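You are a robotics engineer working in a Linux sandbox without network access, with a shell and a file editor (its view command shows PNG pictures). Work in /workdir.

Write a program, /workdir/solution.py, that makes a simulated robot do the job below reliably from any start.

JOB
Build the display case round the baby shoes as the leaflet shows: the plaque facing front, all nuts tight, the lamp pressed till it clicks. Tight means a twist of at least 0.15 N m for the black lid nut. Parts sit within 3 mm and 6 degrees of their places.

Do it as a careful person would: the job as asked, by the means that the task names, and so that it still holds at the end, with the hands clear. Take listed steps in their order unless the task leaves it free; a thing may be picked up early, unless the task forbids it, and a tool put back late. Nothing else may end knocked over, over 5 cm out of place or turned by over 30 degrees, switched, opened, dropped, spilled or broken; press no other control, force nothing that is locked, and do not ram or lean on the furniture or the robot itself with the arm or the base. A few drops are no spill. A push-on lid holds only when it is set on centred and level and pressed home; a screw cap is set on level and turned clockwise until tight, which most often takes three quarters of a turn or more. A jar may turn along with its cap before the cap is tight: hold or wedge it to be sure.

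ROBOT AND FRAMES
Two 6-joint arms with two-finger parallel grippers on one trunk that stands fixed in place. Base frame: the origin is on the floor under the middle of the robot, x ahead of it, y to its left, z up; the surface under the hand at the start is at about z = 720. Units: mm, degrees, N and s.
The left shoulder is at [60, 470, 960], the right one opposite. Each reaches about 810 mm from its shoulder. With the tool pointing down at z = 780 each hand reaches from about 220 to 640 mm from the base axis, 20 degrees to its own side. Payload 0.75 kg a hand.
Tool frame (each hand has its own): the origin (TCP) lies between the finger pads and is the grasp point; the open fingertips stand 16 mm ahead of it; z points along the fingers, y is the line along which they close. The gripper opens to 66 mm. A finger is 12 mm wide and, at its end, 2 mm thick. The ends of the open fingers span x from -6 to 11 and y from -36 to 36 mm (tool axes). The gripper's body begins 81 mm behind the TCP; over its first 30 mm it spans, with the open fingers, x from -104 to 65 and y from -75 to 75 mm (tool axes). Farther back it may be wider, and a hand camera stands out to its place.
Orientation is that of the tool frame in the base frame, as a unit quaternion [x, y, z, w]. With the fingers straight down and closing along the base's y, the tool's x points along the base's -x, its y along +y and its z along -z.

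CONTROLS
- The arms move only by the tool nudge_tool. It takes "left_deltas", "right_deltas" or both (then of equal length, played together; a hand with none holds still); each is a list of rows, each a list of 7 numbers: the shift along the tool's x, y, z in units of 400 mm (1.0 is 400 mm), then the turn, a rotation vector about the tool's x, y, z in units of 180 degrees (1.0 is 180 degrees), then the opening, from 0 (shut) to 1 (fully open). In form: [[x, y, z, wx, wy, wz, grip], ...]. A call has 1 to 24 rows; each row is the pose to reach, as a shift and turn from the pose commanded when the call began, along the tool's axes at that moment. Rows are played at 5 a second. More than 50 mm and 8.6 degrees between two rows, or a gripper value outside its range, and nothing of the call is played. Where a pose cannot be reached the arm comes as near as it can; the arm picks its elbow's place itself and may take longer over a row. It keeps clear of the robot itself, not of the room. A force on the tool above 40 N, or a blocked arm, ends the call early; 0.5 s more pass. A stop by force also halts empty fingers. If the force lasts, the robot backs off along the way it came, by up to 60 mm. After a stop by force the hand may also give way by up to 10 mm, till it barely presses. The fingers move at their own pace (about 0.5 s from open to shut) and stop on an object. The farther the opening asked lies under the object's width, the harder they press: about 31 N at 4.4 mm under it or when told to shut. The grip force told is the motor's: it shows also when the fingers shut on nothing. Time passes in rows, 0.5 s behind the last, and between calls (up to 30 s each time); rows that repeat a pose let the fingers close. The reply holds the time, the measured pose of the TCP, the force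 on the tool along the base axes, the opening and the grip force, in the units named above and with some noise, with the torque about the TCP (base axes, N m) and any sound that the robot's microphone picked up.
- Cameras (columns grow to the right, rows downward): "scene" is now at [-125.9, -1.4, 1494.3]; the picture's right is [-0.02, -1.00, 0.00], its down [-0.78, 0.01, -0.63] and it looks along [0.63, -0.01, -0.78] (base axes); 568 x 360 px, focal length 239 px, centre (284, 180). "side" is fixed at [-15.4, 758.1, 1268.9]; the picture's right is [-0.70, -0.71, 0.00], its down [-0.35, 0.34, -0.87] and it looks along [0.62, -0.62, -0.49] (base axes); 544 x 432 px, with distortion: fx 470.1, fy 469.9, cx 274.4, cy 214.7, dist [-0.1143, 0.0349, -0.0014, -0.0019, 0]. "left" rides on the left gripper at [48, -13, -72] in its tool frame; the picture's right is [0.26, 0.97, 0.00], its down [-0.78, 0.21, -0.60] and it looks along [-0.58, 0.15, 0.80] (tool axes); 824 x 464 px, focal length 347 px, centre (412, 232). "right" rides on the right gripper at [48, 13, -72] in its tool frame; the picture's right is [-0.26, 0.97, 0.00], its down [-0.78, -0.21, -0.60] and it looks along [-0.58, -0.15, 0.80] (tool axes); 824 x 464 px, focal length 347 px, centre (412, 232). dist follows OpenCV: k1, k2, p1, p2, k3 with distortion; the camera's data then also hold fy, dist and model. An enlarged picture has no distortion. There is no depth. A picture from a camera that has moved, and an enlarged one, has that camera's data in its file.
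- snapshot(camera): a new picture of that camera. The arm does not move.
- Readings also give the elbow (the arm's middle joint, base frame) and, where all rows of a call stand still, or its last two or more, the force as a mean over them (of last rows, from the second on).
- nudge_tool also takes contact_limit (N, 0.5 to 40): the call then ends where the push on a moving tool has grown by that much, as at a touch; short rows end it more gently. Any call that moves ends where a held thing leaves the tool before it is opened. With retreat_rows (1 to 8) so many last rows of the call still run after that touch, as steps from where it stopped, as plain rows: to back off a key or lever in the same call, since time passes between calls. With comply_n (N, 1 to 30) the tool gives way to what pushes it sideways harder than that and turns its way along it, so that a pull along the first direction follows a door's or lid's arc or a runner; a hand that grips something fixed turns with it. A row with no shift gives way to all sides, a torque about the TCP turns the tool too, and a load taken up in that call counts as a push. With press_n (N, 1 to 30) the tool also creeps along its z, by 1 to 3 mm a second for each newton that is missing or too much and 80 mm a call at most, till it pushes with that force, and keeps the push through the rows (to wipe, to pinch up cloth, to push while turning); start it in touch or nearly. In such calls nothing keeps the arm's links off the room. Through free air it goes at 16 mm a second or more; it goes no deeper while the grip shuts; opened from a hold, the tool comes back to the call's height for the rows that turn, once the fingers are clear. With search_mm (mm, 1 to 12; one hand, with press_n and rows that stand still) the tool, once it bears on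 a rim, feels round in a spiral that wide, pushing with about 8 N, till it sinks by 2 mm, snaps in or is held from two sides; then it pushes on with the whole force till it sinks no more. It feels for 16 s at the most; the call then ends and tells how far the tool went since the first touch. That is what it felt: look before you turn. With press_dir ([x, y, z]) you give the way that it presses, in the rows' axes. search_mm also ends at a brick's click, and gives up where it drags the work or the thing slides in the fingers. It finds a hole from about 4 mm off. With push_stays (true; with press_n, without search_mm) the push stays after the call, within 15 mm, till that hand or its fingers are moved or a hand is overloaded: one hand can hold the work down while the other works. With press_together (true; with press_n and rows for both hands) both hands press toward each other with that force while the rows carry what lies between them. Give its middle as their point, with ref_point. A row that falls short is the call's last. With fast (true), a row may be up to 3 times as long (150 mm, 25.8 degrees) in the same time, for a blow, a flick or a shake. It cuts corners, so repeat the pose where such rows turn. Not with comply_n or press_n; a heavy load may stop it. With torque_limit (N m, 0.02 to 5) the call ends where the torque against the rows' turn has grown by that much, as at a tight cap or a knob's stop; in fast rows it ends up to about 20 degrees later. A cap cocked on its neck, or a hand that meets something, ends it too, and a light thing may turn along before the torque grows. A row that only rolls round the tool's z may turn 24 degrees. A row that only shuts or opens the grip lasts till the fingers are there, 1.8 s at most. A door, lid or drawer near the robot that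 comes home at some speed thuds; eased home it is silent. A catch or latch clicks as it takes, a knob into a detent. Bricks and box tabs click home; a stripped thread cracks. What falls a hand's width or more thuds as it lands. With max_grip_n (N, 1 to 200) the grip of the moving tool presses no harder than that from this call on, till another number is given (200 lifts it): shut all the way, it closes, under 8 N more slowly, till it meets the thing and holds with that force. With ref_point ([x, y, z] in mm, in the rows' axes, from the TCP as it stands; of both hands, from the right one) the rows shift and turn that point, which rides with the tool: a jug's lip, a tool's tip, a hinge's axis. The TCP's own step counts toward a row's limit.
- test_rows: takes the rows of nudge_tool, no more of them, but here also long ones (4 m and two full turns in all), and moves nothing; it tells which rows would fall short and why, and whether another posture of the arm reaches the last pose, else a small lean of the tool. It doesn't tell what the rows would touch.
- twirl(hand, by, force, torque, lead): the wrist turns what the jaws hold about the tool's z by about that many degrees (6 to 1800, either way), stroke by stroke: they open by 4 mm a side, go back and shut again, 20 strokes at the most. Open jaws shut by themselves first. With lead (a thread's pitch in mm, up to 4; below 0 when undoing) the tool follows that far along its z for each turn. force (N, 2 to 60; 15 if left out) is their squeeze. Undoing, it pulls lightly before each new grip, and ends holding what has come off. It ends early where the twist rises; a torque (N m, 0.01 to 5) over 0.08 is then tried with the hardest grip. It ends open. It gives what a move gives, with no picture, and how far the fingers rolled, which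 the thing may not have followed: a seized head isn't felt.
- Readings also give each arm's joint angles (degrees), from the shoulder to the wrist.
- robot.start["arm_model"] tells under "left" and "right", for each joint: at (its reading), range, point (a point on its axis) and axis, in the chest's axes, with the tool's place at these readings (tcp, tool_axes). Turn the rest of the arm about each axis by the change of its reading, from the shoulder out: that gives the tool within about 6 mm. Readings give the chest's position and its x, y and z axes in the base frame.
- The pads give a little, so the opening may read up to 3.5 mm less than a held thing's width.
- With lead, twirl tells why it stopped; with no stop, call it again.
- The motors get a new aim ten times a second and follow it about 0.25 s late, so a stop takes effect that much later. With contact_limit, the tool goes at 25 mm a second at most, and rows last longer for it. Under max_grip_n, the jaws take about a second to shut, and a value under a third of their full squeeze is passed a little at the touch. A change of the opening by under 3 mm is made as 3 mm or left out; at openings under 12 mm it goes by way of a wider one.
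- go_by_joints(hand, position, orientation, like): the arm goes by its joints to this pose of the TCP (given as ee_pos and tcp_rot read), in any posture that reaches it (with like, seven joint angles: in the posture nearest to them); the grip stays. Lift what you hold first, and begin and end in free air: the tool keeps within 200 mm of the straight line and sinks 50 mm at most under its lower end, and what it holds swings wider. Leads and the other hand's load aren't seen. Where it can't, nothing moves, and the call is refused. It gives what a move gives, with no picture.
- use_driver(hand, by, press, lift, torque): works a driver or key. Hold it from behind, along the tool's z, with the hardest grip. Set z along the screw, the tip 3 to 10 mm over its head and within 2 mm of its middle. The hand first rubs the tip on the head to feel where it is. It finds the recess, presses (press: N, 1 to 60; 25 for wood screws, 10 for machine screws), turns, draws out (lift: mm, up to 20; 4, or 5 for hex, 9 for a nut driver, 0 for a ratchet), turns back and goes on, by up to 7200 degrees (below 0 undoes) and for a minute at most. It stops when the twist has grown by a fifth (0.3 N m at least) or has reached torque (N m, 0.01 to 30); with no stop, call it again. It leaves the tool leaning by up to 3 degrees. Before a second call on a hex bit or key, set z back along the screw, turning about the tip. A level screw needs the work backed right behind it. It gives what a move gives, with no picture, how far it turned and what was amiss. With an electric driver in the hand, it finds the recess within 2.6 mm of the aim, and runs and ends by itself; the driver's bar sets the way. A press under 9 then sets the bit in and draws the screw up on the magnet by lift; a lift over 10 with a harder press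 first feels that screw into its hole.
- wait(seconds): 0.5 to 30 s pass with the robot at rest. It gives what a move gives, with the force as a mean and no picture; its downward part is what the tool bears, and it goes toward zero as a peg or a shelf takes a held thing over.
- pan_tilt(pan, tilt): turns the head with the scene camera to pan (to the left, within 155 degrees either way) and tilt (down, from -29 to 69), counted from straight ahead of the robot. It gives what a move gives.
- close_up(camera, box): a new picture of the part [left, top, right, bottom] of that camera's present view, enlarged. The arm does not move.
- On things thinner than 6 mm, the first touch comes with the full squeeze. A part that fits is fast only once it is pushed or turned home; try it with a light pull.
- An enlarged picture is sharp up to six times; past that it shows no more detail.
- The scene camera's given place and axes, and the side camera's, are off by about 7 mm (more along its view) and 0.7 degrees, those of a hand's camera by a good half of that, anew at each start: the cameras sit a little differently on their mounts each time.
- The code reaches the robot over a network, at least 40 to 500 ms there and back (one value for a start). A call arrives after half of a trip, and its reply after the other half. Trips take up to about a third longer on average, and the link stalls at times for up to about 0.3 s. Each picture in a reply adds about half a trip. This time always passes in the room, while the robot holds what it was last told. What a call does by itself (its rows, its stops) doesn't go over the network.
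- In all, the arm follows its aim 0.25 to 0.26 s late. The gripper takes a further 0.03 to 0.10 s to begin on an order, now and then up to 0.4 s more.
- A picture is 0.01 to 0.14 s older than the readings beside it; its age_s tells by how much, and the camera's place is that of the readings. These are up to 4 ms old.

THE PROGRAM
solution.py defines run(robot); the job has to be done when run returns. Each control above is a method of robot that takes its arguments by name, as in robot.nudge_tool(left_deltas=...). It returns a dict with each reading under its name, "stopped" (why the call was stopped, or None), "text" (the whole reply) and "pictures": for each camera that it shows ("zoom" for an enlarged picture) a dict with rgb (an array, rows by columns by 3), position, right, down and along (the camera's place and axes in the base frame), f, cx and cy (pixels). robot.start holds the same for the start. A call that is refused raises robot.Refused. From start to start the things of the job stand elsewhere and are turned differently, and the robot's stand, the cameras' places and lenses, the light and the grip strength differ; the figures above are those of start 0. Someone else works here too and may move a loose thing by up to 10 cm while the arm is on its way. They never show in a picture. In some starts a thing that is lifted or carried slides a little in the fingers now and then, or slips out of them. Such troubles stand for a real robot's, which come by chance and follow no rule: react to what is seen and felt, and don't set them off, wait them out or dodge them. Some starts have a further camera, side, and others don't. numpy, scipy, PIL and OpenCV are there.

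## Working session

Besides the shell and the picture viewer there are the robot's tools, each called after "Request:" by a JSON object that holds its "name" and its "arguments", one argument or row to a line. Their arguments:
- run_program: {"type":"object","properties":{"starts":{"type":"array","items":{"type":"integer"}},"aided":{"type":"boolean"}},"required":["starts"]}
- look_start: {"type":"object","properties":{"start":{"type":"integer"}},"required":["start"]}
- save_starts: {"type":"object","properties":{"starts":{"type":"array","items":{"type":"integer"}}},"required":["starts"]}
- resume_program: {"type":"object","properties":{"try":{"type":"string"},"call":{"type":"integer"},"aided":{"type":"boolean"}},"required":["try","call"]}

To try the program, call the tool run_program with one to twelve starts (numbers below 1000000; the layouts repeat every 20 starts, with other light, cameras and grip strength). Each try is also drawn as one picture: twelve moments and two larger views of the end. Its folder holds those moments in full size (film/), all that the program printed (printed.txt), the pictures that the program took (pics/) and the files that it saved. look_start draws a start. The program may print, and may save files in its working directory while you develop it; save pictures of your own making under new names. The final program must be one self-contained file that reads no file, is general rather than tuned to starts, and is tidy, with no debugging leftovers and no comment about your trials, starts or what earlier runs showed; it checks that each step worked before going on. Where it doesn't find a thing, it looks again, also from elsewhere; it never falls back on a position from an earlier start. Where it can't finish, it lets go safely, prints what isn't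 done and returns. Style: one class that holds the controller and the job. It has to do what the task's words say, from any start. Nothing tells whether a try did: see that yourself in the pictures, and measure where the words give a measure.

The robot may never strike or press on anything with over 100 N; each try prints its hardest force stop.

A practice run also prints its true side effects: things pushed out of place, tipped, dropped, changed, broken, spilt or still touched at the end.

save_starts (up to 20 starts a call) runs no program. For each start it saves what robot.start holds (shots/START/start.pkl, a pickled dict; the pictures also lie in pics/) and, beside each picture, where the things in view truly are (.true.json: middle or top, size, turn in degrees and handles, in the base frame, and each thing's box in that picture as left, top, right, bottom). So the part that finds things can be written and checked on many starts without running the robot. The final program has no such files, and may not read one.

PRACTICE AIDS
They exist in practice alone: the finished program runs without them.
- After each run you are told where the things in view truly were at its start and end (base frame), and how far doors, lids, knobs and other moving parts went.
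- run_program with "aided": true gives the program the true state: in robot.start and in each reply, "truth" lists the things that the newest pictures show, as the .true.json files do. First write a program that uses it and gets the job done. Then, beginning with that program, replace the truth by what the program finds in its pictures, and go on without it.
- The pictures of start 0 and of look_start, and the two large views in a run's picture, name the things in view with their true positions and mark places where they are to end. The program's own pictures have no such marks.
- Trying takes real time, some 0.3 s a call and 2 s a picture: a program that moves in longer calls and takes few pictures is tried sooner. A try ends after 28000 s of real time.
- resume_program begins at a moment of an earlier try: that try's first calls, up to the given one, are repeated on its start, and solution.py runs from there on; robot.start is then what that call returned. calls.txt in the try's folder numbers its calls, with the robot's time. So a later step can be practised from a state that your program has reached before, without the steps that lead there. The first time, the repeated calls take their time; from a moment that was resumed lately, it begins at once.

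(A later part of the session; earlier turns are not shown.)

```bash
cd /workdir && cat src/g_motion.py src/h_plan.py
```

```text
    # ------------------------------------------------------------ moving an arm

    def take_readings(self, arm, reply):
        read = frame(reply[arm.name + '_ee_pos'], Rotation.from_quat(reply[arm.name + '_tcp_rot']).as_matrix())
        joints = backward(arm.shoulder, read)
        if arm.joints is not None:
            kept = np.exp(-np.linalg.norm(joints - arm.joints) / 40)
            arm.tool.pose = nudged(shift(), kept * step_between(shift(), arm.tool.pose))
            self.doubt[arm.tool.slot] *= kept
            self.doubt[:, arm.tool.slot] *= kept
            self.loosen(arm.tool, POSTURE_ERROR * np.sqrt(1 - kept ** 2))
        arm.joints, arm.gap, arm.reply = joints, reply[arm.name + '_finger_gap'], reply
        for seat, axis, angle in zip(arm.seats, JOINT_AXES, joints):
            seat.turn = spin(axis, angle)

    def joints_for(self, arm, pose):
        """The joint readings at which the tool truly has this pose."""
        joints = backward(arm.shoulder, pose)
        for _ in range(3):
            true = np.eye(4)
            for seat, axis, angle in zip(arm.seats, JOINT_AXES, joints):
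                true = true @ seat.pose @ spin(axis, angle)
            joints = backward(arm.shoulder, forward(arm.shoulder, joints) @ inverse(true @ arm.seats[6].pose @ arm.tool.pose) @ pose)
        return joints

    def aim_for(self, arm, joints, sense, push=0.0):
        """The pose to command so that the joints, coming in this sense, rest at these angles and the tool pushes down (N)."""
        trim = (arm.trim[0] * (1 - sense) + arm.trim[1] * (1 + sense)) / 2
        aim = joints - sag(joints) + sense * FRICTION_BAND - trim
        if push:
            tip = apply(where(arm.tool), PAD)
            levers = [np.cross(pose[:3, :3] @ axis, tip - pose[:3, 3])[2] for (_, pose), axis in zip(chain(arm.tool), JOINT_AXES)]
            aim -= push * np.array(levers) / 1000 / STIFFNESS
        return forward(arm.shoulder, aim)

    def send(self, arm, aims, **options):
        """Plays commanded poses as rows."""
        rows = [(step_between(arm.command, aim) / [400, 400, 400, 180, 180, 180]).tolist() + [arm.opening / OPEN] for aim in aims]
        reply = self.robot.nudge_tool(**{arm.name + '_deltas': rows}, **options)
        self.take_readings(arm, reply)
        arm.command, arm.parked = aims[-1], False
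        if reply['stopped']:
            arm.command, arm.in_step = self.aim_for(arm, arm.joints, np.zeros(6)), False
        return reply

    def follow(self, arm, poses, learn=True, **options):
        """Takes the tool through true poses, one for each row; in free air it learns from how far it ends off the last."""
        aims, joints = [arm.command], arm.joints
        for pose in poses:
            joints, before = self.joints_for(arm, pose), joints
            sense = np.clip((joints - before) / 0.04, -1, 1)
            last, step = aims[-1], step_between(aims[-1], self.aim_for(arm, joints, sense))
            pieces = int(max(np.linalg.norm(step[:3]) / 49, np.linalg.norm(step[3:]) / 8.4)) + 1
            aims += [nudged(last, step * (k + 1) / pieces) for k in range(pieces)]
        for first in range(1, len(aims), 20):
            reply = self.send(arm, aims[first:first + 20], **options)
            if reply['stopped']:
                return reply
        if learn and arm.in_step:
            arm.trim += 0.6 * np.clip(arm.joints - joints, -1.5, 1.5) * np.array([3 - sense, 3 + sense]) / 4
        return reply

    def line(self, start, end, pace):
        """Poses along a straight line, slower towards its end."""
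        step = step_between(start, end)
        count = int(max(np.linalg.norm(step[:3]) / pace, np.linalg.norm(step[3:]) / 7)) + 2
        shares = np.minimum(np.arange(1, count + 1) / (count - 0.7), 1)
        return [nudged(start, step * share) for share in shares]

    def move(self, arm, *goals, pace=30.0, **options):
        poses = [where(arm.tool)]
        for goal in goals:
            poses += self.line(poses[-1], goal, pace)
        return self.follow(arm, poses[1:], **options)

    def miss(self, arm, goal):
        return step_between(goal, where(arm.tool))

    def jump(self, arm, pose):
        """Goes by the joints, after which the commanded pose is known again."""
        aim = self.aim_for(arm, self.joints_for(arm, pose), np.zeros(6))
        self.take_readings(arm, self.robot.go_by_joints(hand=arm.name, position=aim[:3, 3].tolist(),
                                                        orientation=Rotation.from_matrix(aim[:3, :3]).as_quat().tolist()))
        arm.command, arm.in_step = aim, True

    def set_opening(self, arm, opening, **options):
        arm.opening = float(np.clip(opening, 0, OPEN))
        return self.send(arm, [arm.command] * 2, **options)

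    def load_solids(self, arm):
        """The gripper and what it holds, in the tool's frame."""
        load = NOTHING if arm.held is None else apply(arm.grip.pose @ arm.held.pose, arm.held.kind.solids)
        return np.vstack([hand_solids(max(arm.gap, arm.opening), -arm.side), load])

    def within_reach(self, arm, pose):
        """The pose, drawn towards the shoulder as far as it has to be."""
        wrist = wrist_of(pose) - where(arm.seats[0])[:3, 3]
        share = np.sqrt(max(REACH ** 2 - wrist[2] ** 2, 0)) / np.linalg.norm(wrist[:2])
        return shift(*(wrist[:2] * min(share - 1, 0))) @ pose

    def swing(self, arm, start, end):
        """Poses along a straight line, on which the tool turns the way that its joints allow."""
        first, last = backward(arm.shoulder, start), backward(arm.shoulder, end)
        turn = last - first
        angle = max(np.linalg.norm(step_between(start, end)[3:]), abs(turn[5] - turn[0]))
        count = int(max(np.linalg.norm(end[:3, 3] - start[:3, 3]) / 36, angle / 7.5)) + 1
        return [self.within_reach(arm, frame(start[:3, 3] + (end[:3, 3] - start[:3, 3]) * share,
                                             forward(arm.shoulder, first + turn * share)[:3, :3]))
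                for share in np.arange(1, count + 1) / count]

    def travel(self, arm, goal):
        """Goes to a pose in free air, over the things on the table where they are in the way."""
        for other in self.arms:
            if other is not arm and not arm.parked_next and other.held is None:
                self.park(other)
        solids, obstacles = self.load_solids(arm), self.obstacles(arm.held)
        start, goal = where(arm.tool), self.within_reach(arm, goal)
        room = min(18, *(clearance(apply(pose, solids), obstacles, 25) - 1 for pose in (start, goal)))
        for rise in range(0, 220, 20):
            level = min(start[2, 3], goal[2, 3]) + rise
            ends = [self.within_reach(arm, shift(z=max(level - pose[2, 3], 0)) @ pose) for pose in (start, goal)]
            across = self.swing(arm, *ends)
            if all(clearance(apply(pose, solids), obstacles, 25) > room for pose in across):
                break
        poses = self.line(start, ends[0], 30) if ends[0][2, 3] > start[2, 3] + 1 else []
        if not arm.in_step:
            if poses:
                self.follow(arm, poses)
            self.jump(arm, ends[0])
            poses = []
        arm.trim *= 0.7
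        reply = self.follow(arm, poses + across + self.line(ends[1], goal, 30))
        if reply['stopped']:
            raise RuntimeError(f'the {arm.name} arm was stopped on its way: {reply["stopped"]}')

    def park(self, arm):
        pose = shift(300, 520 * arm.side, 1020) @ DOWN
        if not arm.parked:
            if self.base is None:
                self.jump(arm, pose)
            else:
                arm.parked_next = True
                self.travel(arm, pose)
            arm.parked, arm.parked_next = True, False

    # ------------------------------------------------------------ choosing hand and grasp

    def strain(self, arm, poses):
        """What speaks against these tool poses: infinite out of the arm's range, and growing near its end."""
        shoulder = where(arm.seats[0])[:3, 3]
        flat = poses.reshape(-1, 4, 4)
        joints, stretch = backward(shoulder, flat), np.linalg.norm(wrist_of(flat) - shoulder, axis=1)
        spare = np.minimum(joints - JOINT_RANGES[:, 0], JOINT_RANGES[:, 1] - joints).min(1)
        cost = np.clip((stretch - REACH + 30) / 30, 0, None) ** 2 * 0.6 + np.clip(1 - spare / 12, 0, None) + np.abs(joints[:, 5]) / 600
        return np.where((stretch < REACH) & (spare > 0), cost, np.inf).reshape(poses.shape[:-2])

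    def crowding(self, arm, poses, opening, obstacles, own=NOTHING):
        """What speaks against the gripper at these poses; own is a thing that only the fingers may come near."""
        hand, fingers, body = hand_solids(opening, -arm.side), np.inf, np.inf
        for pose in poses:
            solids = apply(pose, hand)
            fingers = min(fingers, clearance(solids[:4], obstacles))
            body = min(body, clearance(solids[4:], np.vstack([obstacles, own])))
            if fingers < 0.8 or body < 4:
                return np.inf
        return max(0, 1 - fingers / 7) * 1.5 + (1 - body / 15)

    def taking(self, arm, thing):
        """The hand's ways to take a thing where it stands: the strain of each grasp, and a function for its crowding."""
        sort, obstacles, at = thing.kind, self.obstacles(thing), where(thing)
        grasps, costs = grasps_of(sort)
        picks, own = at @ grasps, apply(at, sort.solids)

        @functools.cache
        def crowding(index):
            poses = [picks[index], picks[index] @ shift(z=-35)]
            return min((self.crowding(arm, poses, opening, obstacles, own) + cost, opening)
                       for opening, cost in ((min(sort.width + 20, OPEN), 0), (sort.width + 11, 0.7)))

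        return costs / 2 + np.maximum(self.strain(arm, picks), self.strain(arm, shift(z=25) @ picks)), crowding

    def setting(self, arm, thing, spot):
        """The same for setting it down at a place, for each grasp and seat."""
        grasps, costs = grasps_of(thing.kind)
        sets, obstacles = (where(self.base) @ spot.seats) @ grasps[:, None], self.obstacles(thing)

        def crowding(index, seat):
            return self.crowding(arm, [sets[index, seat], sets[index, seat] @ shift(z=-30)], thing.kind.width + 6, obstacles)

        return costs[:, None] / 2 + np.maximum(self.strain(arm, sets), self.strain(arm, shift(z=spot.depth + 12) @ sets)), crowding

    def direct_plan(self, arm, thing, spot, limit):
        """The best way for one hand to bring a thing to a place, if it costs less than limit."""
        (take, at_take), (put, at_put), best = self.taking(arm, thing), self.setting(arm, thing, spot), None
        total = take[:, None] + put
        for index, seat in zip(*np.unravel_index(np.argsort(total, axis=None)[:600], total.shape)):
            if total[index, seat] >= limit:
                break
            cost = total[index, seat] + at_take(index)[0]
            cost += at_put(index, seat) if cost < limit else 0
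            if cost < limit:
                limit, best = cost, Record(cost=cost, thing=thing, arm=arm, grasp=grasps_of(thing.kind)[0][index],
                                           opening=at_take(index)[1], spot=spot, seat=spot.seats[seat], passing=None)
        return best

    def passing_plan(self, giver, taker, thing, spot, limit):
        """The best way to take a thing with one hand and pass it to the other."""
        (take, at_take), (put, at_put) = self.taking(giver, thing), self.setting(taker, thing, spot)
        grasps, width = grasps_of(thing.kind)[0], thing.kind.width
        if min(take) + put.min() + 2 >= limit:
            return None
        take = np.array([cost + at_take(index)[0] if cost < limit else np.inf for index, cost in enumerate(take)])
        for index, seat in np.argwhere(put < limit):
            put[index, seat] += at_put(index, seat)
        bodies = grasps[:, :3, 3] - 110 * grasps[:, :3, 2]
        total = np.where(np.linalg.norm(bodies[:, None] - bodies, axis=2) > 125, take[:, None] + put.min(1) + 2, np.inf)
        middle = frame(-np.mean(thing.kind.holds, 0))
        meetings = np.array([shift(x, y, 905) @ spin(Z, yaw) @ spin(Y, pitch) @ middle for x in (330, 380) for y in (-70, 0, 70)
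                             for yaw in (-110, -90, -70, 70, 90, 110) for pitch in (-20, 0, 20)])
        for first, second in zip(*np.unravel_index(np.argsort(total, axis=None)[:1500], total.shape)):
            if total[first, second] >= limit:
                break
            giving, taking = ([apply(grasps[index] @ shift(z=-back), hand_solids(min(width + 20, OPEN), -arm.side)) for back in (0, 40)]
                              for index, arm in ((first, giver), (second, taker)))
            if clearance(giving[0], np.vstack(taking)) > 12 and clearance(giving[1], taking[0]) > 12:
                strain = sum(self.strain(arm, meetings @ grasps[index] @ shift(z=-back))
                             for index, arm in ((first, giver), (second, taker)) for back in (0, 60))
                strain += np.abs(meetings[:, 2, 0])
                if np.isfinite(strain.min()):
                    passing = Record(arm=taker, grasp=grasps[second], meeting=meetings[strain.argmin()])
                    return Record(cost=total[first, second], thing=thing, arm=giver, grasp=grasps[first], opening=at_take(first)[1],
                                  spot=spot, seat=spot.seats[put[second].argmin()], passing=passing)
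        return None

    def relay_plan(self, giver, taker, thing, spot, limit):
        """The best way to set a thing down on the mat where the other hand can fetch it."""
        if self.taking(giver, thing)[0].min() + self.setting(taker, thing, spot)[0].min() + 2.5 >= limit:
            return None
        obstacles, to_base, best = self.obstacles(thing), inverse(where(self.base)), None
        room = block((thing.kind.width + 50, thing.kind.width + 50, 10), low=3)
        spots = [where(self.mat) @ shift(x, y) for x in range(-120, 121, 24) for y in range(-384, 385, 24)]
        spots.sort(key=lambda pose: max(np.linalg.norm(pose[:2, 3] - arm.shoulder[:2]) for arm in self.arms))
        spots = itertools.islice((pose for pose in spots if clearance(apply(pose, room), obstacles) > 0), 0, 5, 2)
        home = thing.pose
        for pose, yaw in itertools.product(spots, range(0, thing.kind.period or 1, 30)):
            thing.pose = pose @ spin(Z, yaw)
            onward = self.direct_plan(taker, thing, spot, limit - 2.5)
            thing.pose = home
            if onward is not None:
                stop = place(thing.kind, *apply(to_base, pose[:3, 3]), yaw)
                first = self.direct_plan(giver, thing, stop, limit - 2.5 - onward.cost)
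                if first is not None:
                    first.cost += 2.5 + onward.cost
                    limit, best = first.cost, first
        return best

    def plan(self, things, spot):
        """The best way to get one of these things to a place, or None."""
        best = None
        for planner, hands in ((self.direct_plan, 1), (self.relay_plan if spot.kind.tumbles else self.passing_plan, 2)):
            for thing, arms in itertools.product(things, itertools.permutations(self.arms, hands)):
                best = planner(*arms, thing, spot, 25.0 if best is None else best.cost) or best
        return best
```

```bash
cd /workdir && cat src/i_skills.py; cat dev/r2.py dev/log.py dev/r1.py build.py
```

```text
    # ------------------------------------------------------------ skills

    def calibrate(self, arm):
        """Measures the camera against the fingers, and the arm against the base."""
        if arm.calibrated:
            return
        fingers = node(arm.tool, shift(), kind=kind('fingers', finger_edges(OPEN), [NOTHING], 360))
        toward = unit(np.r_[where(self.base)[:2, 3] - arm.shoulder[:2], 0])
        heading, seen = np.arctan2(toward[1], toward[0]) / DEG, 0
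        for back, height, yaw, tilt, opening in ((170, 190, 0, 0, OPEN), (90, 150, 50, -5, 40), (20, 170, 150, -25, 24), (110, 150, -55, 10, OPEN)):
            yaw = heading + yaw * arm.side
            arm.opening = opening
            self.travel(arm, frame(where(self.base)[:3, 3] - back * toward + height * Z) @ spin(Z, yaw) @ spin(Y, -tilt) @ DOWN)
            view = self.snapshot(arm.camera)
            self.observe(view, fingers, model=finger_edges(arm.gap))
            seen += self.see_case(view, False)
        if seen < 2:
            raise RuntimeError(f'the {arm.name} hand does not see the base')
        arm.calibrated = True

    def placed(self):
        return [spot for step in self.steps for spot in step if spot.thing is not None]

    def see_case(self, view, loose):
        """Corrects the filter by the base and what stands on it; loose tells that the base may have been pushed."""
        filled = {tuple(spot.seats[0, :2, 3]) for spot in self.placed()}
        model = np.vstack(BASE.body + [rows for middle, rows in BASE.hollows.items() if middle not in filled])
        seen = self.observe(view, self.base, self.base if loose else None, [4, 4, 0, 0, 0, 2], model)
        if view.camera is not self.head:
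            seen += sum(self.observe(view, spot.thing) for spot in self.placed() if spot.kind is POST)
        return seen > 0

    def check(self, view, things):
        """Corrects the filter by a picture; tells for each thing whether it was there."""
        self.see_case(view, view.camera is self.head)
        holders = {id(arm.held): arm for arm in self.arms}
        return np.array([self.observe(view, thing, holders[id(thing)].grip, [3, 0.3, 3, 1, 6, 1]) if id(thing) in holders
                         else self.observe(view, thing, thing if thing.parent is None else None, [4, 4, 1, 2, 2, 6])
                         for thing in things], bool)

    def look(self, arm, *things):
        return self.check(self.snapshot(arm.camera), things)

    def study(self, arm, *things):
        """Looks at things on or over the base with the head and with a hand."""
        return self.check(self.close_up(self.base, *things), things) | self.look(arm, *things)

    def settle(self, arm, goal, tolerance=1.0, tries=2):
        for _ in range(tries):
            if np.linalg.norm(self.miss(arm, goal)[:3]) > tolerance:
                self.follow(arm, [goal])

    def reach_for(self, arm, thing, grasp, opening, distances):
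        """Brings the open fingers round a thing, looking at it from these distances on the way."""
        arm.opening = OPEN if thing.parent is None else opening
        self.travel(arm, where(thing) @ grasp @ shift(z=-distances[0]))
        for distance in distances[1:] + (None,):
            if not self.look(arm, thing)[0]:
                return False
            arm.opening = opening
            if distance is not None:
                self.move(arm, where(thing) @ grasp @ shift(z=-distance), pace=20)
        goal = where(thing) @ grasp
        self.move(arm, goal @ shift(z=-7), pace=14)
        self.move(arm, goal, pace=8)
        self.settle(arm, goal, 1.3, 1)
        return True

    def close_on(self, arm, thing, grasp):
        """Shuts the fingers; tells whether they hold the thing."""
        self.set_opening(arm, 0)
        in_hand = inverse(where(arm.tool)) @ where(thing)
        width = thing.kind.width
        if not max(width * 0.85 - 3.5, 0.8) < arm.gap < width * 1.45 + 2:
            return False
        thing.parent, thing.pose = arm.grip, frame(-PAD) @ inverse(grasp)
        off = step_between(shift(), frame(-PAD) @ in_hand @ grasp @ frame(PAD))
        arm.grip.pose = nudged(frame(PAD), off * [1, 0, 1, 0, 1, 0])
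        self.admit(thing, np.zeros(6))
        self.admit(arm.grip, [1.0, 0.4, 1.0, 1.0, 2.0, 1.0 if thing.kind.period else 0.1])
        arm.held = thing
        return True

    def holds(self, arm):
        return arm.gap > max(arm.held.kind.width * 0.7 - 3.5, 0.8)

    def in_hand(self, arm):
        """The tool's pose in the frame of the thing that it holds."""
        return inverse(arm.grip.pose @ arm.held.pose)

    def let_go(self, arm, parent, errors):
        thing, arm.held = arm.held, None
        thing.parent, thing.pose = parent, inverse(where(parent)) @ where(thing)
        self.admit(thing, errors)

    def pick(self, plan):
        arm, thing = plan.arm, plan.thing
        self.calibrate(arm)
        above = thing.kind.solids[..., 2].max() - plan.grasp[2, 3] + 28
        if not self.reach_for(arm, thing, plan.grasp, plan.opening, (above + 45, above)):
            raise RuntimeError(f'the {thing.kind.name} is not where it was')
        if not self.close_on(arm, thing, plan.grasp):
            raise RuntimeError(f'the fingers missed the {thing.kind.name}')
        self.move(arm, self.within_reach(arm, shift(z=35) @ where(arm.tool)), pace=10)
        self.look(arm, thing)

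    def pass_on(self, giver, passing):
        taker, thing = passing.arm, giver.held
        self.travel(giver, passing.meeting @ self.in_hand(giver))
        self.look(giver, thing)
        opening = min(thing.kind.width + 20, OPEN)
        if not self.reach_for(taker, thing, passing.grasp, opening, (60, 35)) or not self.close_on(taker, thing, passing.grasp):
            raise RuntimeError(f'the {thing.kind.name} was not passed on')
        giver.held = None
        self.set_opening(giver, opening)
        self.move(giver, self.within_reach(giver, where(giver.tool) @ shift(z=-60)), pace=20)
        self.park(giver)
        self.look(taker, thing)

    def carrying(self, arm, pose):
        """The tool's pose when the thing that it holds has this pose in the base's frame."""
        return where(self.base) @ pose @ self.in_hand(arm)

    def on_base(self, thing):
        return inverse(where(self.base)) @ where(thing)

    def offset(self, thing, seat):
        """The step from a seat to where the thing is, in the base's axes."""
        upright = frame(seat[:3, 3])
        return step_between(upright, self.on_base(thing) @ inverse(seat) @ upright)

    def guided(self, spot, seat):
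        """The seat, moved as far as the parts that form its opening lie off their own."""
        if not spot.guides:
            return seat
        level = seat[2, 3] + spot.depth
        meant = np.array([np.r_[guide.seats[0, :2, 3], level] for guide in spot.guides])
        found = np.array([apply(self.on_base(guide.thing), Z * (level - guide.seats[0, 2, 3])) for guide in spot.guides])
        turn = np.cross(unit(meant[0] - meant[-1]), unit(found[0] - found[-1]))[2]
        return shift(*(found - meant).mean(0)[:2]) @ seat @ frame(turn=Z * turn)

    def touched(self, arm):
        """Allows for what may have given way at a touch."""
        self.loosen(self.base, [0.3, 0.3, 0, 0, 0, 0.15])
        self.loosen(arm.grip, [0.15, 0, 0.15, 0.1, 0.6, 0.1])

    def feel_in(self, arm, up, down, feet, spread, pivot=(0, 0, 0), watch=False):
        """Lowers the held thing from the pose up to the pose down until its feet go in; tells whether they did.

        Each try is made where the opening most likely lies, given where the feet have met its rim so far. spread is the
        doubt about the opening, as a shift along the thing's x and y and a turn about the pivot.
        """
        thing, feet = arm.held, np.array(feet, float)
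        about = up @ frame(pivot)
        draws = np.random.default_rng(0).normal(size=(300, 3)) * spread * np.repeat([1, 2], 150)[:, None]
        guesses = [about @ shift(x, y) @ spin(Z, yaw) @ inverse(about) for x, y, yaw in np.vstack([np.zeros(3), draws])]
        openings = np.array([apply(guess @ down, feet)[:, :2] for guess in guesses])
        near = np.exp(-np.linalg.norm(openings[:, None] - openings, axis=3).max(2) ** 2 / thing.kind.play ** 2 / 2)
        odds, sunk = np.ones(len(guesses)), apply(down, feet)[:, 2].mean() + 2.6
        for attempt in range(20):
            aside = guesses[(near @ odds).argmax() if attempt else 0]
            self.follow(arm, [self.carrying(arm, shift(z=2.5) @ aside @ up)], learn=attempt == 0)
            self.follow(arm, [self.carrying(arm, aside @ up)])
            self.follow(arm, self.line(self.carrying(arm, aside @ up), self.carrying(arm, aside @ down), 3), learn=False)
            self.touched(arm)
            if watch or attempt % 4 == 3:
                self.study(arm, thing)
            landed = apply(self.on_base(thing), feet)
            self.note('  hop', attempt, 'aim', (apply(aside @ down, feet) - apply(down, feet))[0, :2], 'landed', (landed - apply(down, feet)).ravel(), 'F', arm.reply[arm.name + '_force'])
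            if landed[:, 2].mean() < sunk:
                return True
            odds *= 1 - 0.85 * np.exp(-(np.linalg.norm(openings - landed[:, :2], axis=2).max(1) / thing.kind.play) ** 4)
        return False

    def feel_in_level(self, arm, seat, mouth):
        feet = arm.held.kind.feet
        yaw = 0.5 / np.abs(feet).max() / DEG if len(feet) > 1 else 0
        return self.feel_in(arm, shift(z=mouth + 2) @ seat, shift(z=mouth - 4.5) @ seat, feet, [0.5, 0.5, yaw])

    def feel_in_by_ends(self, arm, seat, mouth):
        """Puts one corner of a pane into its groove, holds it in there and lowers the other."""
        half = arm.held.kind.solids[..., 0].max()

        def leaning(end, along, height, rise):
            return seat @ shift(end * half + end * along, 0, mouth + height) @ spin(Y, end * rise / (2 * half) / DEG) @ shift(-end * half)

        end = min((1, -1), key=lambda end: self.strain(arm, self.carrying(arm, leaning(end, 0, 4, 10))))
        first, second = (end * half, 0, 0), (-end * half, 0, 0)
        return (self.feel_in(arm, leaning(end, -1.0, 2, 10), leaning(end, -1.0, -5, 10), [first], [0.3, 0.6, 0], watch=True)
                and self.feel_in(arm, leaning(end, 1.0, -6, 8.5), leaning(end, 1.0, -6, 0), [second], [0, 0, 0.35 / half / DEG], first, True))

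    def lower(self, arm, seat, height):
        """Lowers the held thing in steps to this height over its seat; tells whether it came along."""
        thing, now = arm.held, self.offset(arm.held, seat)[2]
        for goal in np.linspace(now, height, int(np.ceil(max(now - height, 1) / 14)) + 1)[1:]:
            self.move(arm, self.carrying(arm, shift(z=goal) @ seat), pace=6, learn=False)
            self.touched(arm)
            self.note('  lower', goal, self.offset(thing, seat), 'F', arm.reply[arm.name + '_force'])
            if self.offset(thing, seat)[2] > max(goal, 0) + 3.5:
                return False
        return True

    def insert(self, arm, spot, seat):
        """Brings the held thing down into its seat."""
        thing, guides = arm.held, [guide.thing for guide in spot.guides]
        self.travel(arm, self.carrying(arm, shift(z=spot.depth + 30) @ seat))
        self.study(arm, *guides, thing)
        self.move(arm, self.within_reach(arm, self.carrying(arm, shift(z=spot.depth + 10) @ seat)), pace=8)
        self.study(arm, *guides, thing)
        for mouth in spot.mouths:
            feel_in = self.feel_in_by_ends if len(guides) == 2 else self.feel_in_level
            if mouth < spot.depth:
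                self.lower(arm, seat, mouth + 5)
                self.study(arm, thing)
            if not feel_in(arm, self.guided(spot, seat), mouth):
                raise RuntimeError(f'the {thing.kind.name} does not go in')
        if thing.kind is not NUT:
            self.lower(arm, seat, -2.5)
        self.study(arm, thing)
        self.note('seated', self.offset(thing, seat))

    def relax(self, arm):
        """Takes the push off the tool."""
        self.send(arm, [self.aim_for(arm, arm.joints, np.zeros(6))] * 2)

    def release(self, arm, seat):
        thing = arm.held
        self.relax(arm)
        self.let_go(arm, self.base, [1, 1, 1, 1, 1, 1.5])
        self.set_opening(arm, arm.gap + 9)
        above = thing.kind.solids[..., 2].max() - (inverse(where(thing)) @ where(arm.tool))[2, 3] + 36
        self.move(arm, self.within_reach(arm, where(arm.tool) @ shift(z=-above)), pace=14, learn=False)
        self.set_opening(arm, max(arm.opening, 40))
        self.loosen(self.base, [0.5, 0.5, 0, 0, 0, 0.3])
        self.study(arm, thing)
        self.note('released', self.offset(thing, seat))

    # ------------------------------------------------------------ the job

    def fill(self, spot):
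        while spot.thing is None:
            plan = self.plan([thing for thing in self.things if thing.kind is spot.kind and thing.parent is None], spot)
            if plan is None:
                raise RuntimeError(f'no way to bring a {spot.kind.name} to its place')
            arm = plan.arm
            if plan.passing is not None:
                self.calibrate(plan.passing.arm)
            self.pick(plan)
            if plan.passing is not None:
                self.pass_on(arm, plan.passing)
                arm = plan.passing.arm
            self.insert(arm, plan.spot, plan.seat)
            self.release(arm, plan.seat)
            if plan.spot is spot:
                spot.thing = plan.thing
            else:
                plan.thing.parent, plan.thing.pose = None, where(plan.thing)
class X1(Dev):
    def feel_in_level(s,arm,seat,mouth):
        if arm.held.kind is not NUT: return super().feel_in_level(arm,seat,mouth)
        t=arm.held
        for k in range(2):
            s.follow(arm,[s.carrying(arm,shift(z=mouth+4.5)@seat)]); s.follow(arm,[s.carrying(arm,shift(z=mouth+2)@seat)])
            s.move(arm,s.carrying(arm,shift(z=mouth-4.5)@seat),pace=3,learn=False); s.note('nut down',s.offset(t,seat),arm.reply[arm.name+'_force'])
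            if s.offset(t,seat)[2]<mouth-2.5:
                s.move(arm,s.carrying(arm,shift(z=-1)@seat),pace=3,learn=False); s.note('nut deeper',s.offset(t,seat),arm.reply[arm.name+'_force']); break
        s.study(arm,t); s.relax(arm)
        s.nn=getattr(s,'nn',0)+1
        if s.nn>2 or where(arm.tool)[2,2]>-0.99: return s.strokes(arm,seat)
        for k in range(6):
            r=s.robot.twirl(hand=arm.name,by=360,force=15,torque=0.25,lead=1.0); s.take_readings(arm,r); arm.command=s.aim_for(arm,arm.joints,np.zeros(6)); arm.in_step=False
            s.note('twirled',s.offset(t,seat),'gap',arm.gap,arm.reply[arm.name+'_torque']); s.snapshot(arm.camera)
            if r['stopped'] or 'tight' in r['text'] or 'rose' in r['text']: break
        arm.opening=arm.gap; t.pose=inverse(where(arm.grip))@where(s.base)@seat
        return True
    def strokes(s,arm,seat):
        t=arm.held; grasp=inverse(seat)@inverse(where(s.base))@where(arm.tool); grasp=s.in_hand(arm); h=s.offset(t,seat)[2]
        def at(y,h): return where(s.base)@shift(z=h)@seat@spin(Z,y)@grasp
        lo=hi=0
        while lo>-120 and np.isfinite(s.strain(arm,at(lo-5,h))): lo-=5
        while hi-lo<120 and np.isfinite(s.strain(arm,at(hi+5,h))): hi+=5
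        s.note('strokes',lo,hi); y0=0; tot=0
        for k in range(14):
            stop=None
            for a,b in ((y0,(y0+lo)/2),((y0+lo)/2,lo)):
                if a-b<3: continue
                r=s.follow(arm,[at(y,h) for y in np.linspace(a,b,int((a-b)/6)+2)[1:]],learn=False,torque_limit=0.3); tot+=a-b
                s.note('  stroke',k,tot,s.miss(arm,at(b,h)),r[arm.name+'_force'],r[arm.name+'_torque']); stop=r['stopped']
                if stop: break
            if k%3==0 or stop: s.look(arm,t)
            if stop: break
            s.set_opening(arm,33); s.follow(arm,[at(y,h) for y in np.linspace(lo,hi,int((hi-lo)/7)+2)[1:]]); s.settle(arm,at(hi,h),1.0,1); s.set_opening(arm,0); y0=hi; s.note('  regrip',arm.gap)
        return True
    def tap(s,spot):
        lamp=spot.thing; top=where(lamp)@shift(z=23.3)
        arm,pose=min(((a,frame(top[:3,3])@spin(Z,y)@spin(Y,-t)@DOWN@shift(-3.5,0,-16)) for a in s.arms for y in range(0,360,15) for t in range(-40,1,10)),key=lambda o:s.strain(o[0],shift(z=25)@o[1])+4*(1+o[1][2,2]))
        arm.opening=0; s.travel(arm,shift(z=25)@pose); s.look(arm,lamp); s.move(arm,shift(z=4)@pose,pace=6); s.move(arm,pose,pace=3); q=arm.joints.copy(); z0=where(arm.tool)[2,3]
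        for F in (3,6,9,12,16,20,25):
            r=s.send(arm,[s.aim_for(arm,s.joints_for(arm,shift(z=-2)@pose),np.array([0,1,0,0,0,0]),F)]*2); s.note('tap',F,s.miss(arm,pose),r[arm.name+'_force'],r['text'][-100:])
            if 'click' in r['text']: break
        s.move(arm,shift(z=40)@pose,pace=6,learn=False); s.snapshot(arm.camera); s.close_up(s.base,lamp)
def run(robot):
    job=X1(robot); S=job.steps; fin=job.finish; job.finish=lambda:None
    sv=job.save
    def save():
        del job.finish,job.save; sv(); job.finish=lambda:None; job.save=save
    job.save=save
    attempt(job,sum(S,[]))
    try:
        if S[-1][0].thing is not None: job.tap(S[-1][0])
        for a in job.arms: job.park(a)
        job.close_up(job.base)
    finally: fin()
import pickle,time,os,traceback
np.set_printoptions(precision=1,suppress=True,linewidth=220)
class Spy:
    def __init__(s,robot,job): s.r,s.job,s.n,s.t=robot,job,0,0; s.start=robot.start; s.Refused=robot.Refused
    def __getattr__(s,name):
        def call(**kw):
            r=getattr(s.r,name)(**kw); s.n+=1; s.t=r.get('time_s',s.t)
            extra={k:v for k,v in kw.items() if k not in('left_deltas','right_deltas','position','orientation','press_dir','camera','box')}
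            if name not in('snapshot','close_up'):
                txt=' | '.join(l for l in r['text'].splitlines() if l.strip() and not l.startswith(('time_s','left_','right_','chest','head pan')))
                if r['stopped'] or 'press_n' in kw or name=='twirl' or 'sound' in r['text'].lower() or 'torque_limit' in kw: s.job.note('   CALL',name,extra,'stopped',r['stopped'],txt[:500])
            return r
        return call
class Dev(DisplayCase):
    def __init__(s,robot):
        s.f=open('log.txt','w'); os.makedirs('ov',exist_ok=True); s.robot=Spy(robot,s); s.cur=None; s.kept=[]; s.moves=[]
        if 'scene' not in robot.start.get('pictures',{}): robot.start['pictures']=pickle.load(open('/workdir/shots/0/start.pkl','rb'))['pictures']
        super().__init__(s.robot)
    def note(s,*a):
        print(f'[{s.robot.n} t{s.robot.t:.0f}]',*[np.round(x,2) if isinstance(x,(float,np.floating)) else x for x in a],file=s.f,flush=True)
    def snapshot(s,camera,box=None):
        v=super().snapshot(camera,box); v.n=s.robot.n; return v
    def sight(s,view,thing,model=None):
        f=super().sight(view,thing,model); f.view,f.thing,f.model=view,thing,thing.kind.model if model is None else model; s.last=f; return f
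    def believe(s,fit): s.last=fit; super().believe(fit)
    def observe(s,view,thing,loose=None,errors=None,model=None):
        start=inverse(where(view.camera))@where(thing)
        ok=super().observe(view,thing,loose,errors,model); f=s.last
        if f.shown>0: s.note('     see',view.camera.name,thing.kind.name,'ok' if ok else 'NO',f'm{f.match:.2f} n{f.shown:.0f}',f.step,'sd',np.sqrt(np.diag(f.doubt)))
        if hasattr(view,'n') and f.shown>0:
            to=inverse(where(view.camera))
            solids=apply(to,np.vstack([s.obstacles(thing,True)]+[s.arm_solids(a,a.camera is not view.camera) for a in s.arms if thing.parent is not a.tool]))
            if s.cur is None or s.cur[0] is not view: s.cur=(view,np.ascontiguousarray(view.image[...,::-1]))
            im=s.cur[1]
            for u in visible_samples(view,f.model,f.pose,solids,5).pixels.round().astype(int): im[u[1]:u[1]+2,u[0]:u[0]+2]=((0,255,0) if thing is s.base else (255,255,0)) if ok else (0,0,255)
            cv2.putText(im,str(view.n),(4,20),0,.7,(255,0,255),2); cv2.imwrite(f'ov/{view.n:04d}.jpg',im,[1,85])
            s.kept.append(dict(n=view.n,f=view.f,centre=view.centre,name=thing.kind.name,start=start,prior=f.prior,pose=f.pose,ok=ok,match=f.match,solids=solids.astype(np.float32),held=any(a.held is thing for a in s.arms),cam=view.camera.name,gap=[a.gap for a in s.arms],tool=[to@where(a.tool) for a in s.arms]))
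        return ok
    def plan(s,things,spot):
        p=super().plan(things,spot)
        if p: s.note('PLAN',spot.kind.name,spot.seats[0][:3,3],p.arm.name,'tilt',-np.degrees(np.arcsin(p.grasp[2,0])),'hold',apply(p.grasp,PAD),'cost',p.cost,'pass' if p.passing else '', 'relay' if p.spot is not spot else '')
        return p
    def close_on(s,arm,thing,grasp):
        m=s.miss(arm,where(thing)@grasp); ok=super().close_on(arm,thing,grasp); s.note('  close miss',m,'gap',arm.gap,'force',arm.reply[arm.name+'_grip_force'],ok); return ok
    def follow(s,arm,poses,learn=True,**o):
        q0,tr=arm.joints.copy(),arm.trim.copy(); r=super().follow(arm,poses,learn,**o)
        s.moves.append(dict(n=s.robot.n,arm=arm.name,q0=q0,want=s.joints_for(arm,poses[-1]),prev=s.joints_for(arm,poses[-2]) if len(poses)>1 else q0,got=arm.joints.copy(),aim=backward(arm.shoulder,arm.command),trim=tr,learn=learn,miss=where(arm.tool)[:3,3]-poses[-1][:3,3],k=len(poses),held=arm.held and arm.held.kind.name,F=r[arm.name+'_force'],M=r[arm.name+'_torque'],step=arm.in_step))
        return r
    def save(s):
        class P(pickle.Pickler):
            def persistent_id(_,o): return next((k for k,v in globals().items() if v is o),None) if isinstance(o,Record) and hasattr(o,'period') else None
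        for a in s.arms: a.reply={k:v for k,v in a.reply.items() if k!='pictures'}
        P(open(f'ck{s.robot.n}.pkl','wb')).dump(({k:v for k,v in vars(s).items() if k not in('f','robot','cur','kept','last','moves','steps')},[[p.thing for p in st] for st in s.steps],s.robot.n))
    def load(s,path):
        class U(pickle.Unpickler):
            def persistent_load(_,k): return globals()[k]
        d,th,s.robot.n=U(open(path,'rb')).load(); vars(s).update(d)
        for st,t in zip(s.steps,th):
            for p,x in zip(st,t): p.thing=x
    def finish(s):
        pickle.dump(s.moves,open('moves.pkl','wb'))
        pickle.dump(s.kept,open('kept.pkl','wb')); s.note('END cpu',time.process_time())
def attempt(job,spots,resume=None):
    if resume: job.load(resume)
    else: job.survey(); job.note('survey lost',[t.kind.name for t in job.lost],'base',where(job.base)[:3,3])
    for spot in spots:
        if spot.thing is not None: continue
        job.save()
        try: job.fill(spot)
        except Exception as e:
            job.note('FAIL',traceback.format_exc() if not isinstance(e,RuntimeError) else e); print('FAIL',spot.kind.name,e)
            if not isinstance(e,RuntimeError) or any(a.held is not None for a in job.arms): break
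    job.save()
    try:
        for a in job.arms:
            if a.held is None: job.park(a)
    finally: job.finish()
def run(robot):
    job=Dev(robot); S=job.steps
    attempt(job,sum(S[:5],[]))
import glob,sys
tail=sys.argv[1:] 
src=''.join(open(f).read() for f in sorted(glob.glob('src/[a-z]_*.py')))
for t in tail: src+='\n\n'+open(t).read()
open('solution.py','w').write(src); compile(src,'solution.py','exec'); print(len(src.splitlines()),'lines')
```

```bash
cd /workdir && ls runs | tail -12; python3 dev/hops.py 015; cat dev/hops.py dev/sheet.py dev/sub.py dev/test_plan.py dev/test_survey.py dev/fake.py
```

```text
011_start137
011_start138
012_start0
013_start0
014_start145
014_start150
014_start154
014_start158
015_start165
015_start170
015_start174
015_start178
165 shoe:r-20(2) shoe:r5(1) plaque:r-15(1) cube:r-5(1) post:r-15(1,1) post:l-10(1,1) post:r-30(1,1) post:l-30(1,1) green p:r-15(1,1) short p:r-25p(1,1) short p:r0(1,1) long pa:r0(1,1) lid:l-10(1) nut:l-40 nut:l0 !FAIL the nut is not where it was nut:l-20 nut:l0 lamp:l-10 !FAIL the fingers missed the lamp
170 shoe:r-30(1) shoe:r15(2) plaque:r-5(2) cube:r10(1) post:r-30(1,1) post:l-10(1,1) post:l-20(1,1) post:l-30(1,1) green p:r-30(1,1) short p:r-30p(1,1) short p:r0(3,1) long pa:r-10(1,1) lid:l0(1) nut:l-25 nut:l0 nut:l-10 !FAIL the nut is not where it was nut:l-5 !FAIL the nut is not where it was !FAIL no way to bring a lamp to its place
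174 shoe:r0(1) shoe:r0(1) plaque:r-15(1) cube:r5(1) post:r0(1,1) post:r-20(1,1) post:r-20(1,1) post:r-35(1,1) green p:r0(2,2) short p:r-10(1,1) short p:r0(3,2) long pa:r0(1,2) lid:l-30(1) !FAIL no way to bring a nut to its place !FAIL no way to bring a nut to its place nut:r25 nut:l-5 lamp:r-15 !FAIL the fingers missed the lamp
178 shoe:r-30(1) shoe:r20(1) plaque:r0(1) cube:r15(1) post:r-40(1,1) post:l-20(1,1) post:l-30(1,1) post:l35(2,1) !FAIL no way to bring a green panel to its place short p:r-40p(1,1) short p:r0(1,1) long pa:r-10(1,1) lid:l0(1) nut:l-30 nut:l0 nut:l-10 !FAIL no way to bring a nut to its place lamp:l5(1)
import sys,re,glob
for d in sorted(glob.glob(f'runs/{sys.argv[1]}_start*')):
    out=[];cur=None
    for l in open(d+'/log.txt'):
        if ' PLAN ' in l:
            m=re.search(r'PLAN (.*?) \[.*?\] (\w+) tilt (\S+).*cost (\S+) *(\w*)',l); cur=[f'{m[1][:7]}:{m[2][0]}{int(float(m[3]))}{m[5][:1]}',[]]; out.append(cur)
        elif ' hop ' in l:
            k=int(re.search(r'hop (\d+)',l)[1])
            if k==0: cur[1].append(1)
            else: cur[1][-1]=k+1
        elif 'FAIL' in l or 'SETBACK' in l: out.append(['!'+l.split(']',1)[1].strip()[:60],[]])
    print(d[-3:],' '.join(a+('('+','.join(map(str,b))+')' if b else '') for a,b in out))
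"""python3 dev/sheet.py out.jpg run_dir n1 n2 ... [-c cols] [-s scale] [-r] (raw pics)"""
import sys,cv2,numpy as np,glob,os
a=sys.argv[1:]; cols=2; sc=1.0; raw=False; crop=None
if '-c' in a: i=a.index('-c'); cols=int(a[i+1]); del a[i:i+2]
if '-s' in a: i=a.index('-s'); sc=float(a[i+1]); del a[i:i+2]
if '-x' in a: i=a.index('-x'); crop=list(map(int,a[i+1].split(','))); del a[i:i+2]
if '-r' in a: raw=True; a.remove('-r')
out=a[0]; d=None; ims=[]
for t in a[1:]:
    if not t.isdigit(): d=glob.glob(t+'*')[0] if not os.path.isdir(t) else t; continue
    f=f'{d}/ov/{int(t):04d}.jpg'
    if raw or not os.path.exists(f): f=sorted(glob.glob(f'{d}/pics/{int(t):03d}_*.png')+glob.glob(f'{d}/pics/{int(t):04d}_*.png'))[0]
    im=cv2.imread(f)
    if crop: im=im[crop[1]:crop[3],crop[0]:crop[2]]
    im=cv2.resize(im,None,fx=sc,fy=sc,interpolation=cv2.INTER_CUBIC); cv2.putText(im,d[-3:]+':'+t,(4,im.shape[0]-8),0,.6,(0,255,255),2); ims.append(im)
h=max(i.shape[0] for i in ims); w=max(i.shape[1] for i in ims)
ims=[np.pad(i,((0,h-i.shape[0]),(0,w-i.shape[1]),(0,0))) for i in ims]
while len(ims)%cols: ims.append(np.zeros_like(ims[0]))
cv2.imwrite(out,np.vstack([np.hstack(ims[i:i+cols]) for i in range(0,len(ims),cols)]),[1,90])
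def sub(f,a,b,n=1):
    f='/workdir/'+f; s=open(f).read(); assert a in s,(f,a); open(f,'w').write(s.replace(a,b) if n==0 else s.replace(a,b,n))
def cut(f,a,b,new):
    f='/workdir/'+f; s=open(f).read(); i=s.index(a); j=len(s) if b is None else s.index(b,i+1); open(f,'w').write(s[:i]+new+s[j:])
import sys,time,glob,pickle
src=''.join(open(f).read() for f in sorted(glob.glob('/workdir/src/[a-h]_*.py'))); exec(compile(src,'sol','exec'))
np.set_printoptions(precision=1,suppress=True,linewidth=200)
start=pickle.load(open('/workdir/shots/0/start.pkl','rb'))
def world(dx,dy):
    j=DisplayCase(Record(start=start)); o=shift(dx,dy)
    def add(k,x,y,z,yaw=-90): t=node(None,o@shift(x,y,z)@spin(Z,yaw),kind=k); j.things.append(t); return t
    j.base=add(BASE,500,100,750,0); j.mat=add(MAT,533.5,100,730,0)
    for x in(425,503): add(SHOE,x,-135,730)
    add(PLAQUE,498,-265,730); add(CUBE,548,-289,730,20)
    for y in(10,70,130,190): add(POST,645,y,730)
    for k,x in((SHORT_PANE,563),(SHORT_PANE,598),(LONG_PANE,633),(PANEL,668)): add(k,x,-170,730)
    add(LID,578,380,742,0)
    for y in(333,386,439,492): add(NUT,428,y,730)
    add(LAMP,420,270,730)
    j.stands=[apply(where(t),t.kind.stand_solids) for t in j.things]
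    return j
if __name__=='__main__':
  for dx,dy in[(0,0),(-50,0),(-50,-50),(-50,-100),(-50,-150),(-100,0),(-100,-50),(-100,-100),(-100,-150),(-100,-200),(-150,-50),(-150,-100),(-150,-200)]:
    j=world(dx,dy); t0=time.time(); out=[]
    def nm(arm,g,k): return f"{arm.name[0]}{np.degrees(np.arcsin(g[2,0]))*-1:+.0f}{'d' if k is POST and abs(g[0,1]*g[1,1])>.3 else ''}"+(f"@{apply(g,PAD)[0]:.0f}" if abs(apply(g,PAD)[0])>1 else '')
    for step in j.steps:
        for spot in step:
          while True:
            ts=[t for t in j.things if t.kind is spot.kind and t.parent is None]; p=j.plan(ts,spot)
            if not p: out.append(spot.kind.name+':XXXX'); ts[0].parent,ts[0].pose=j.base,spot.seats[0]; break
            out.append(f"{spot.kind.name[:4]}:{nm(p.arm,p.grasp,spot.kind)}{'>'+nm(p.passing.arm,p.passing.grasp,spot.kind) if p.passing else ''}/{p.cost:.0f}")
            if p.spot is spot: p.thing.parent,p.thing.pose=j.base,p.seat; break
            p.thing.pose=where(j.base)@p.seat; out.append('RELAY')
    print((dx,dy),round(time.time()-t0,1),' '.join(out))
import sys,time,glob
sys.path.insert(0,'/workdir')
from v4 import survey,load,save,overlay,grid
src=''.join(open(f).read() for f in sorted(glob.glob('/workdir/src/[a-g]_*.py'))); exec(compile(src,'sol','exec'))
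np.set_printoptions(precision=1,suppress=True,linewidth=200)
class T(DisplayCase):
    def overview(self):
        v=self.v; self.head=self.admit(node(None,v.pose,name='scene'),[7,7,10,.7,.7,.7]); v.camera=self.head
        for a in self.arms:
            a.joints=backward(a.shoulder,shift(300,520*a.side,1020)@DOWN)
            for s,ax,q in zip(a.seats,JOINT_AXES,a.joints): s.turn=spin(ax,q)
        return v
    def believe(self,fit): self.m=getattr(self,'m',[])+[round(float(fit.match),2)]; super().believe(fit)
ims=[]
for st in [int(a) for a in sys.argv[1:]] or (101,102,103,107,109,112,113,114,116,119):
    v,d=survey(st); j=T(Record(start=d['start'])); j.v=v; t=time.time(); j.survey()
    tr=d['start']['truth']; off=where(j.base)[:3,3]-([t_ for t_ in tr if 'plaque' in t_['name']][0]['centre']+np.array([2,365,4]))
    print(st,round(time.time()-t,1),'lost',[t.kind.name for t in j.lost],'off',off,j.m)
    for th in j.things[2:]:
        c=apply(inverse(where(j.base))@where(th),(th.kind.solids.min((0,1))+th.kind.solids.max((0,1)))/2)+where(j.base)[:3,3]-off
        cand=[t_ for t_ in tr if th.kind.name.split()[-1] in t_['name'] and th.kind.name.split()[0] in t_['name']]
        e=min([np.linalg.norm(c-t_['centre']) for t_ in cand] or [0])
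        if e>2.5 and not(th.kind is NUT and e>35 and len(cand)<4): print('   ',th.kind.name,c,round(e,1))
    to=inverse(where(j.head)); im=overlay(v,[(th.kind.model,to@where(th),[],(255,0,0)) for th in j.things])
    u=pixels_of(v,apply(where(j.mat),[[-220,520,0],[-220,-520,0],[170,0,90]])).astype(int); ims.append(im[max(0,u[2,1]):u[0,1],max(0,u[0,0]):u[1,0]])
save('/tmp/a.png',cv2.resize(grid(ims,2),None,fx=.75,fy=.75,interpolation=cv2.INTER_AREA))
"""Smoke test without the simulator: ideal arm, no pictures."""
import sys,pickle,os
os.makedirs('/tmp/fake',exist_ok=True); os.chdir('/tmp/fake')
exec(compile(open('/workdir/solution.py').read(),'/workdir/solution.py','exec'))
W=open('/workdir/dev/test_plan.py').read(); start=pickle.load(open('/workdir/shots/0/start.pkl','rb'))
class Fake:
    Refused=ValueError
    def __init__(s):
        s.start=start; s.cmd={h:frame(start[h+'_ee_pos'],Rotation.from_quat(start[h+'_tcp_rot']).as_matrix()) for h in('left','right')}; s.gap=dict(left=66,right=66); s.t=0; s.prev={}
    def rep(s):
        r=dict(time_s=s.t,stopped=None,text='')
        for h,T in s.cmd.items():
            sh=np.array([60,470 if h=='left' else -470,960.]); q=backward(sh,T); T=forward(sh,q+sag(q))
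            r.update({h+'_ee_pos':T[:3,3],h+'_tcp_rot':Rotation.from_matrix(T[:3,:3]).as_quat(),h+'_finger_gap':s.gap[h],h+'_grip_force':0,h+'_force':[0,0,0],h+'_torque':[0,0,0]})
        return r
    def nudge_tool(s,**k):
        for h in s.cmd:
            rows=k.get(h+'_deltas')
            if rows:
                assert len(rows)<=24; last=s.cmd[h]
                for r in rows:
                    T=nudged(s.cmd[h],np.array(r[:6])*[400,400,400,180,180,180]); d=step_between(last,T); last=T
                    assert np.linalg.norm(d[:3])<=50 and np.linalg.norm(d[3:])<=8.6 and 0<=r[6]<=1,d
                s.cmd[h]=last; s.gap[h]=r[6]*66 or s.job.want; s.t+=.2*len(rows)+.8
        return s.rep()
    def go_by_joints(s,hand,position,orientation): s.cmd[hand]=frame(position,Rotation.from_quat(orientation).as_matrix()); s.t+=2; return s.rep()
    def twirl(s,**k): return s.rep()
    def wait(s,**k): return s.rep()
    def snapshot(s,camera): return dict(stopped=None,text='',pictures={camera:start['pictures'][camera]})
    def close_up(s,camera,box): return dict(stopped=None,text='',pictures={'zoom':start['pictures'][camera]})
dx,dy=map(int,sys.argv[1:3])
def survey(j):
    for a in j.arms: j.park(a)
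    DC=DisplayCase; g=dict(globals(),DisplayCase=lambda r:j); exec(W[W.index('def world'):W.index('if __name__')],g); g['world'](dx,dy); j.lost=[]
    j.head=j.admit(node(None,as_view(start['pictures']['scene']).pose,name='scene',view=as_view(start['pictures']['scene'])),np.ones(6))
    for t in j.things: j.admit(t,np.ones(6))
Dev.survey=survey
_f=fit_edges
def fit_edges(view,model,start,doubt,solids,faint,tries=0):
    return Record(step=np.zeros(6),doubt=doubt*.5,pose=start,match=.9,support=50,shown=50,surprise=0)
_c=Dev.close_on
def co(s,arm,thing,grasp): s.want=thing.kind.width; fake.job=s; return _c(s,arm,thing,grasp)
Dev.close_on=co
fake=Fake(); run(fake); os.system('grep -v " see " log.txt | cut -c1-200 | tail -%s'%(sys.argv[3] if len(sys.argv)>3 else 30))
```

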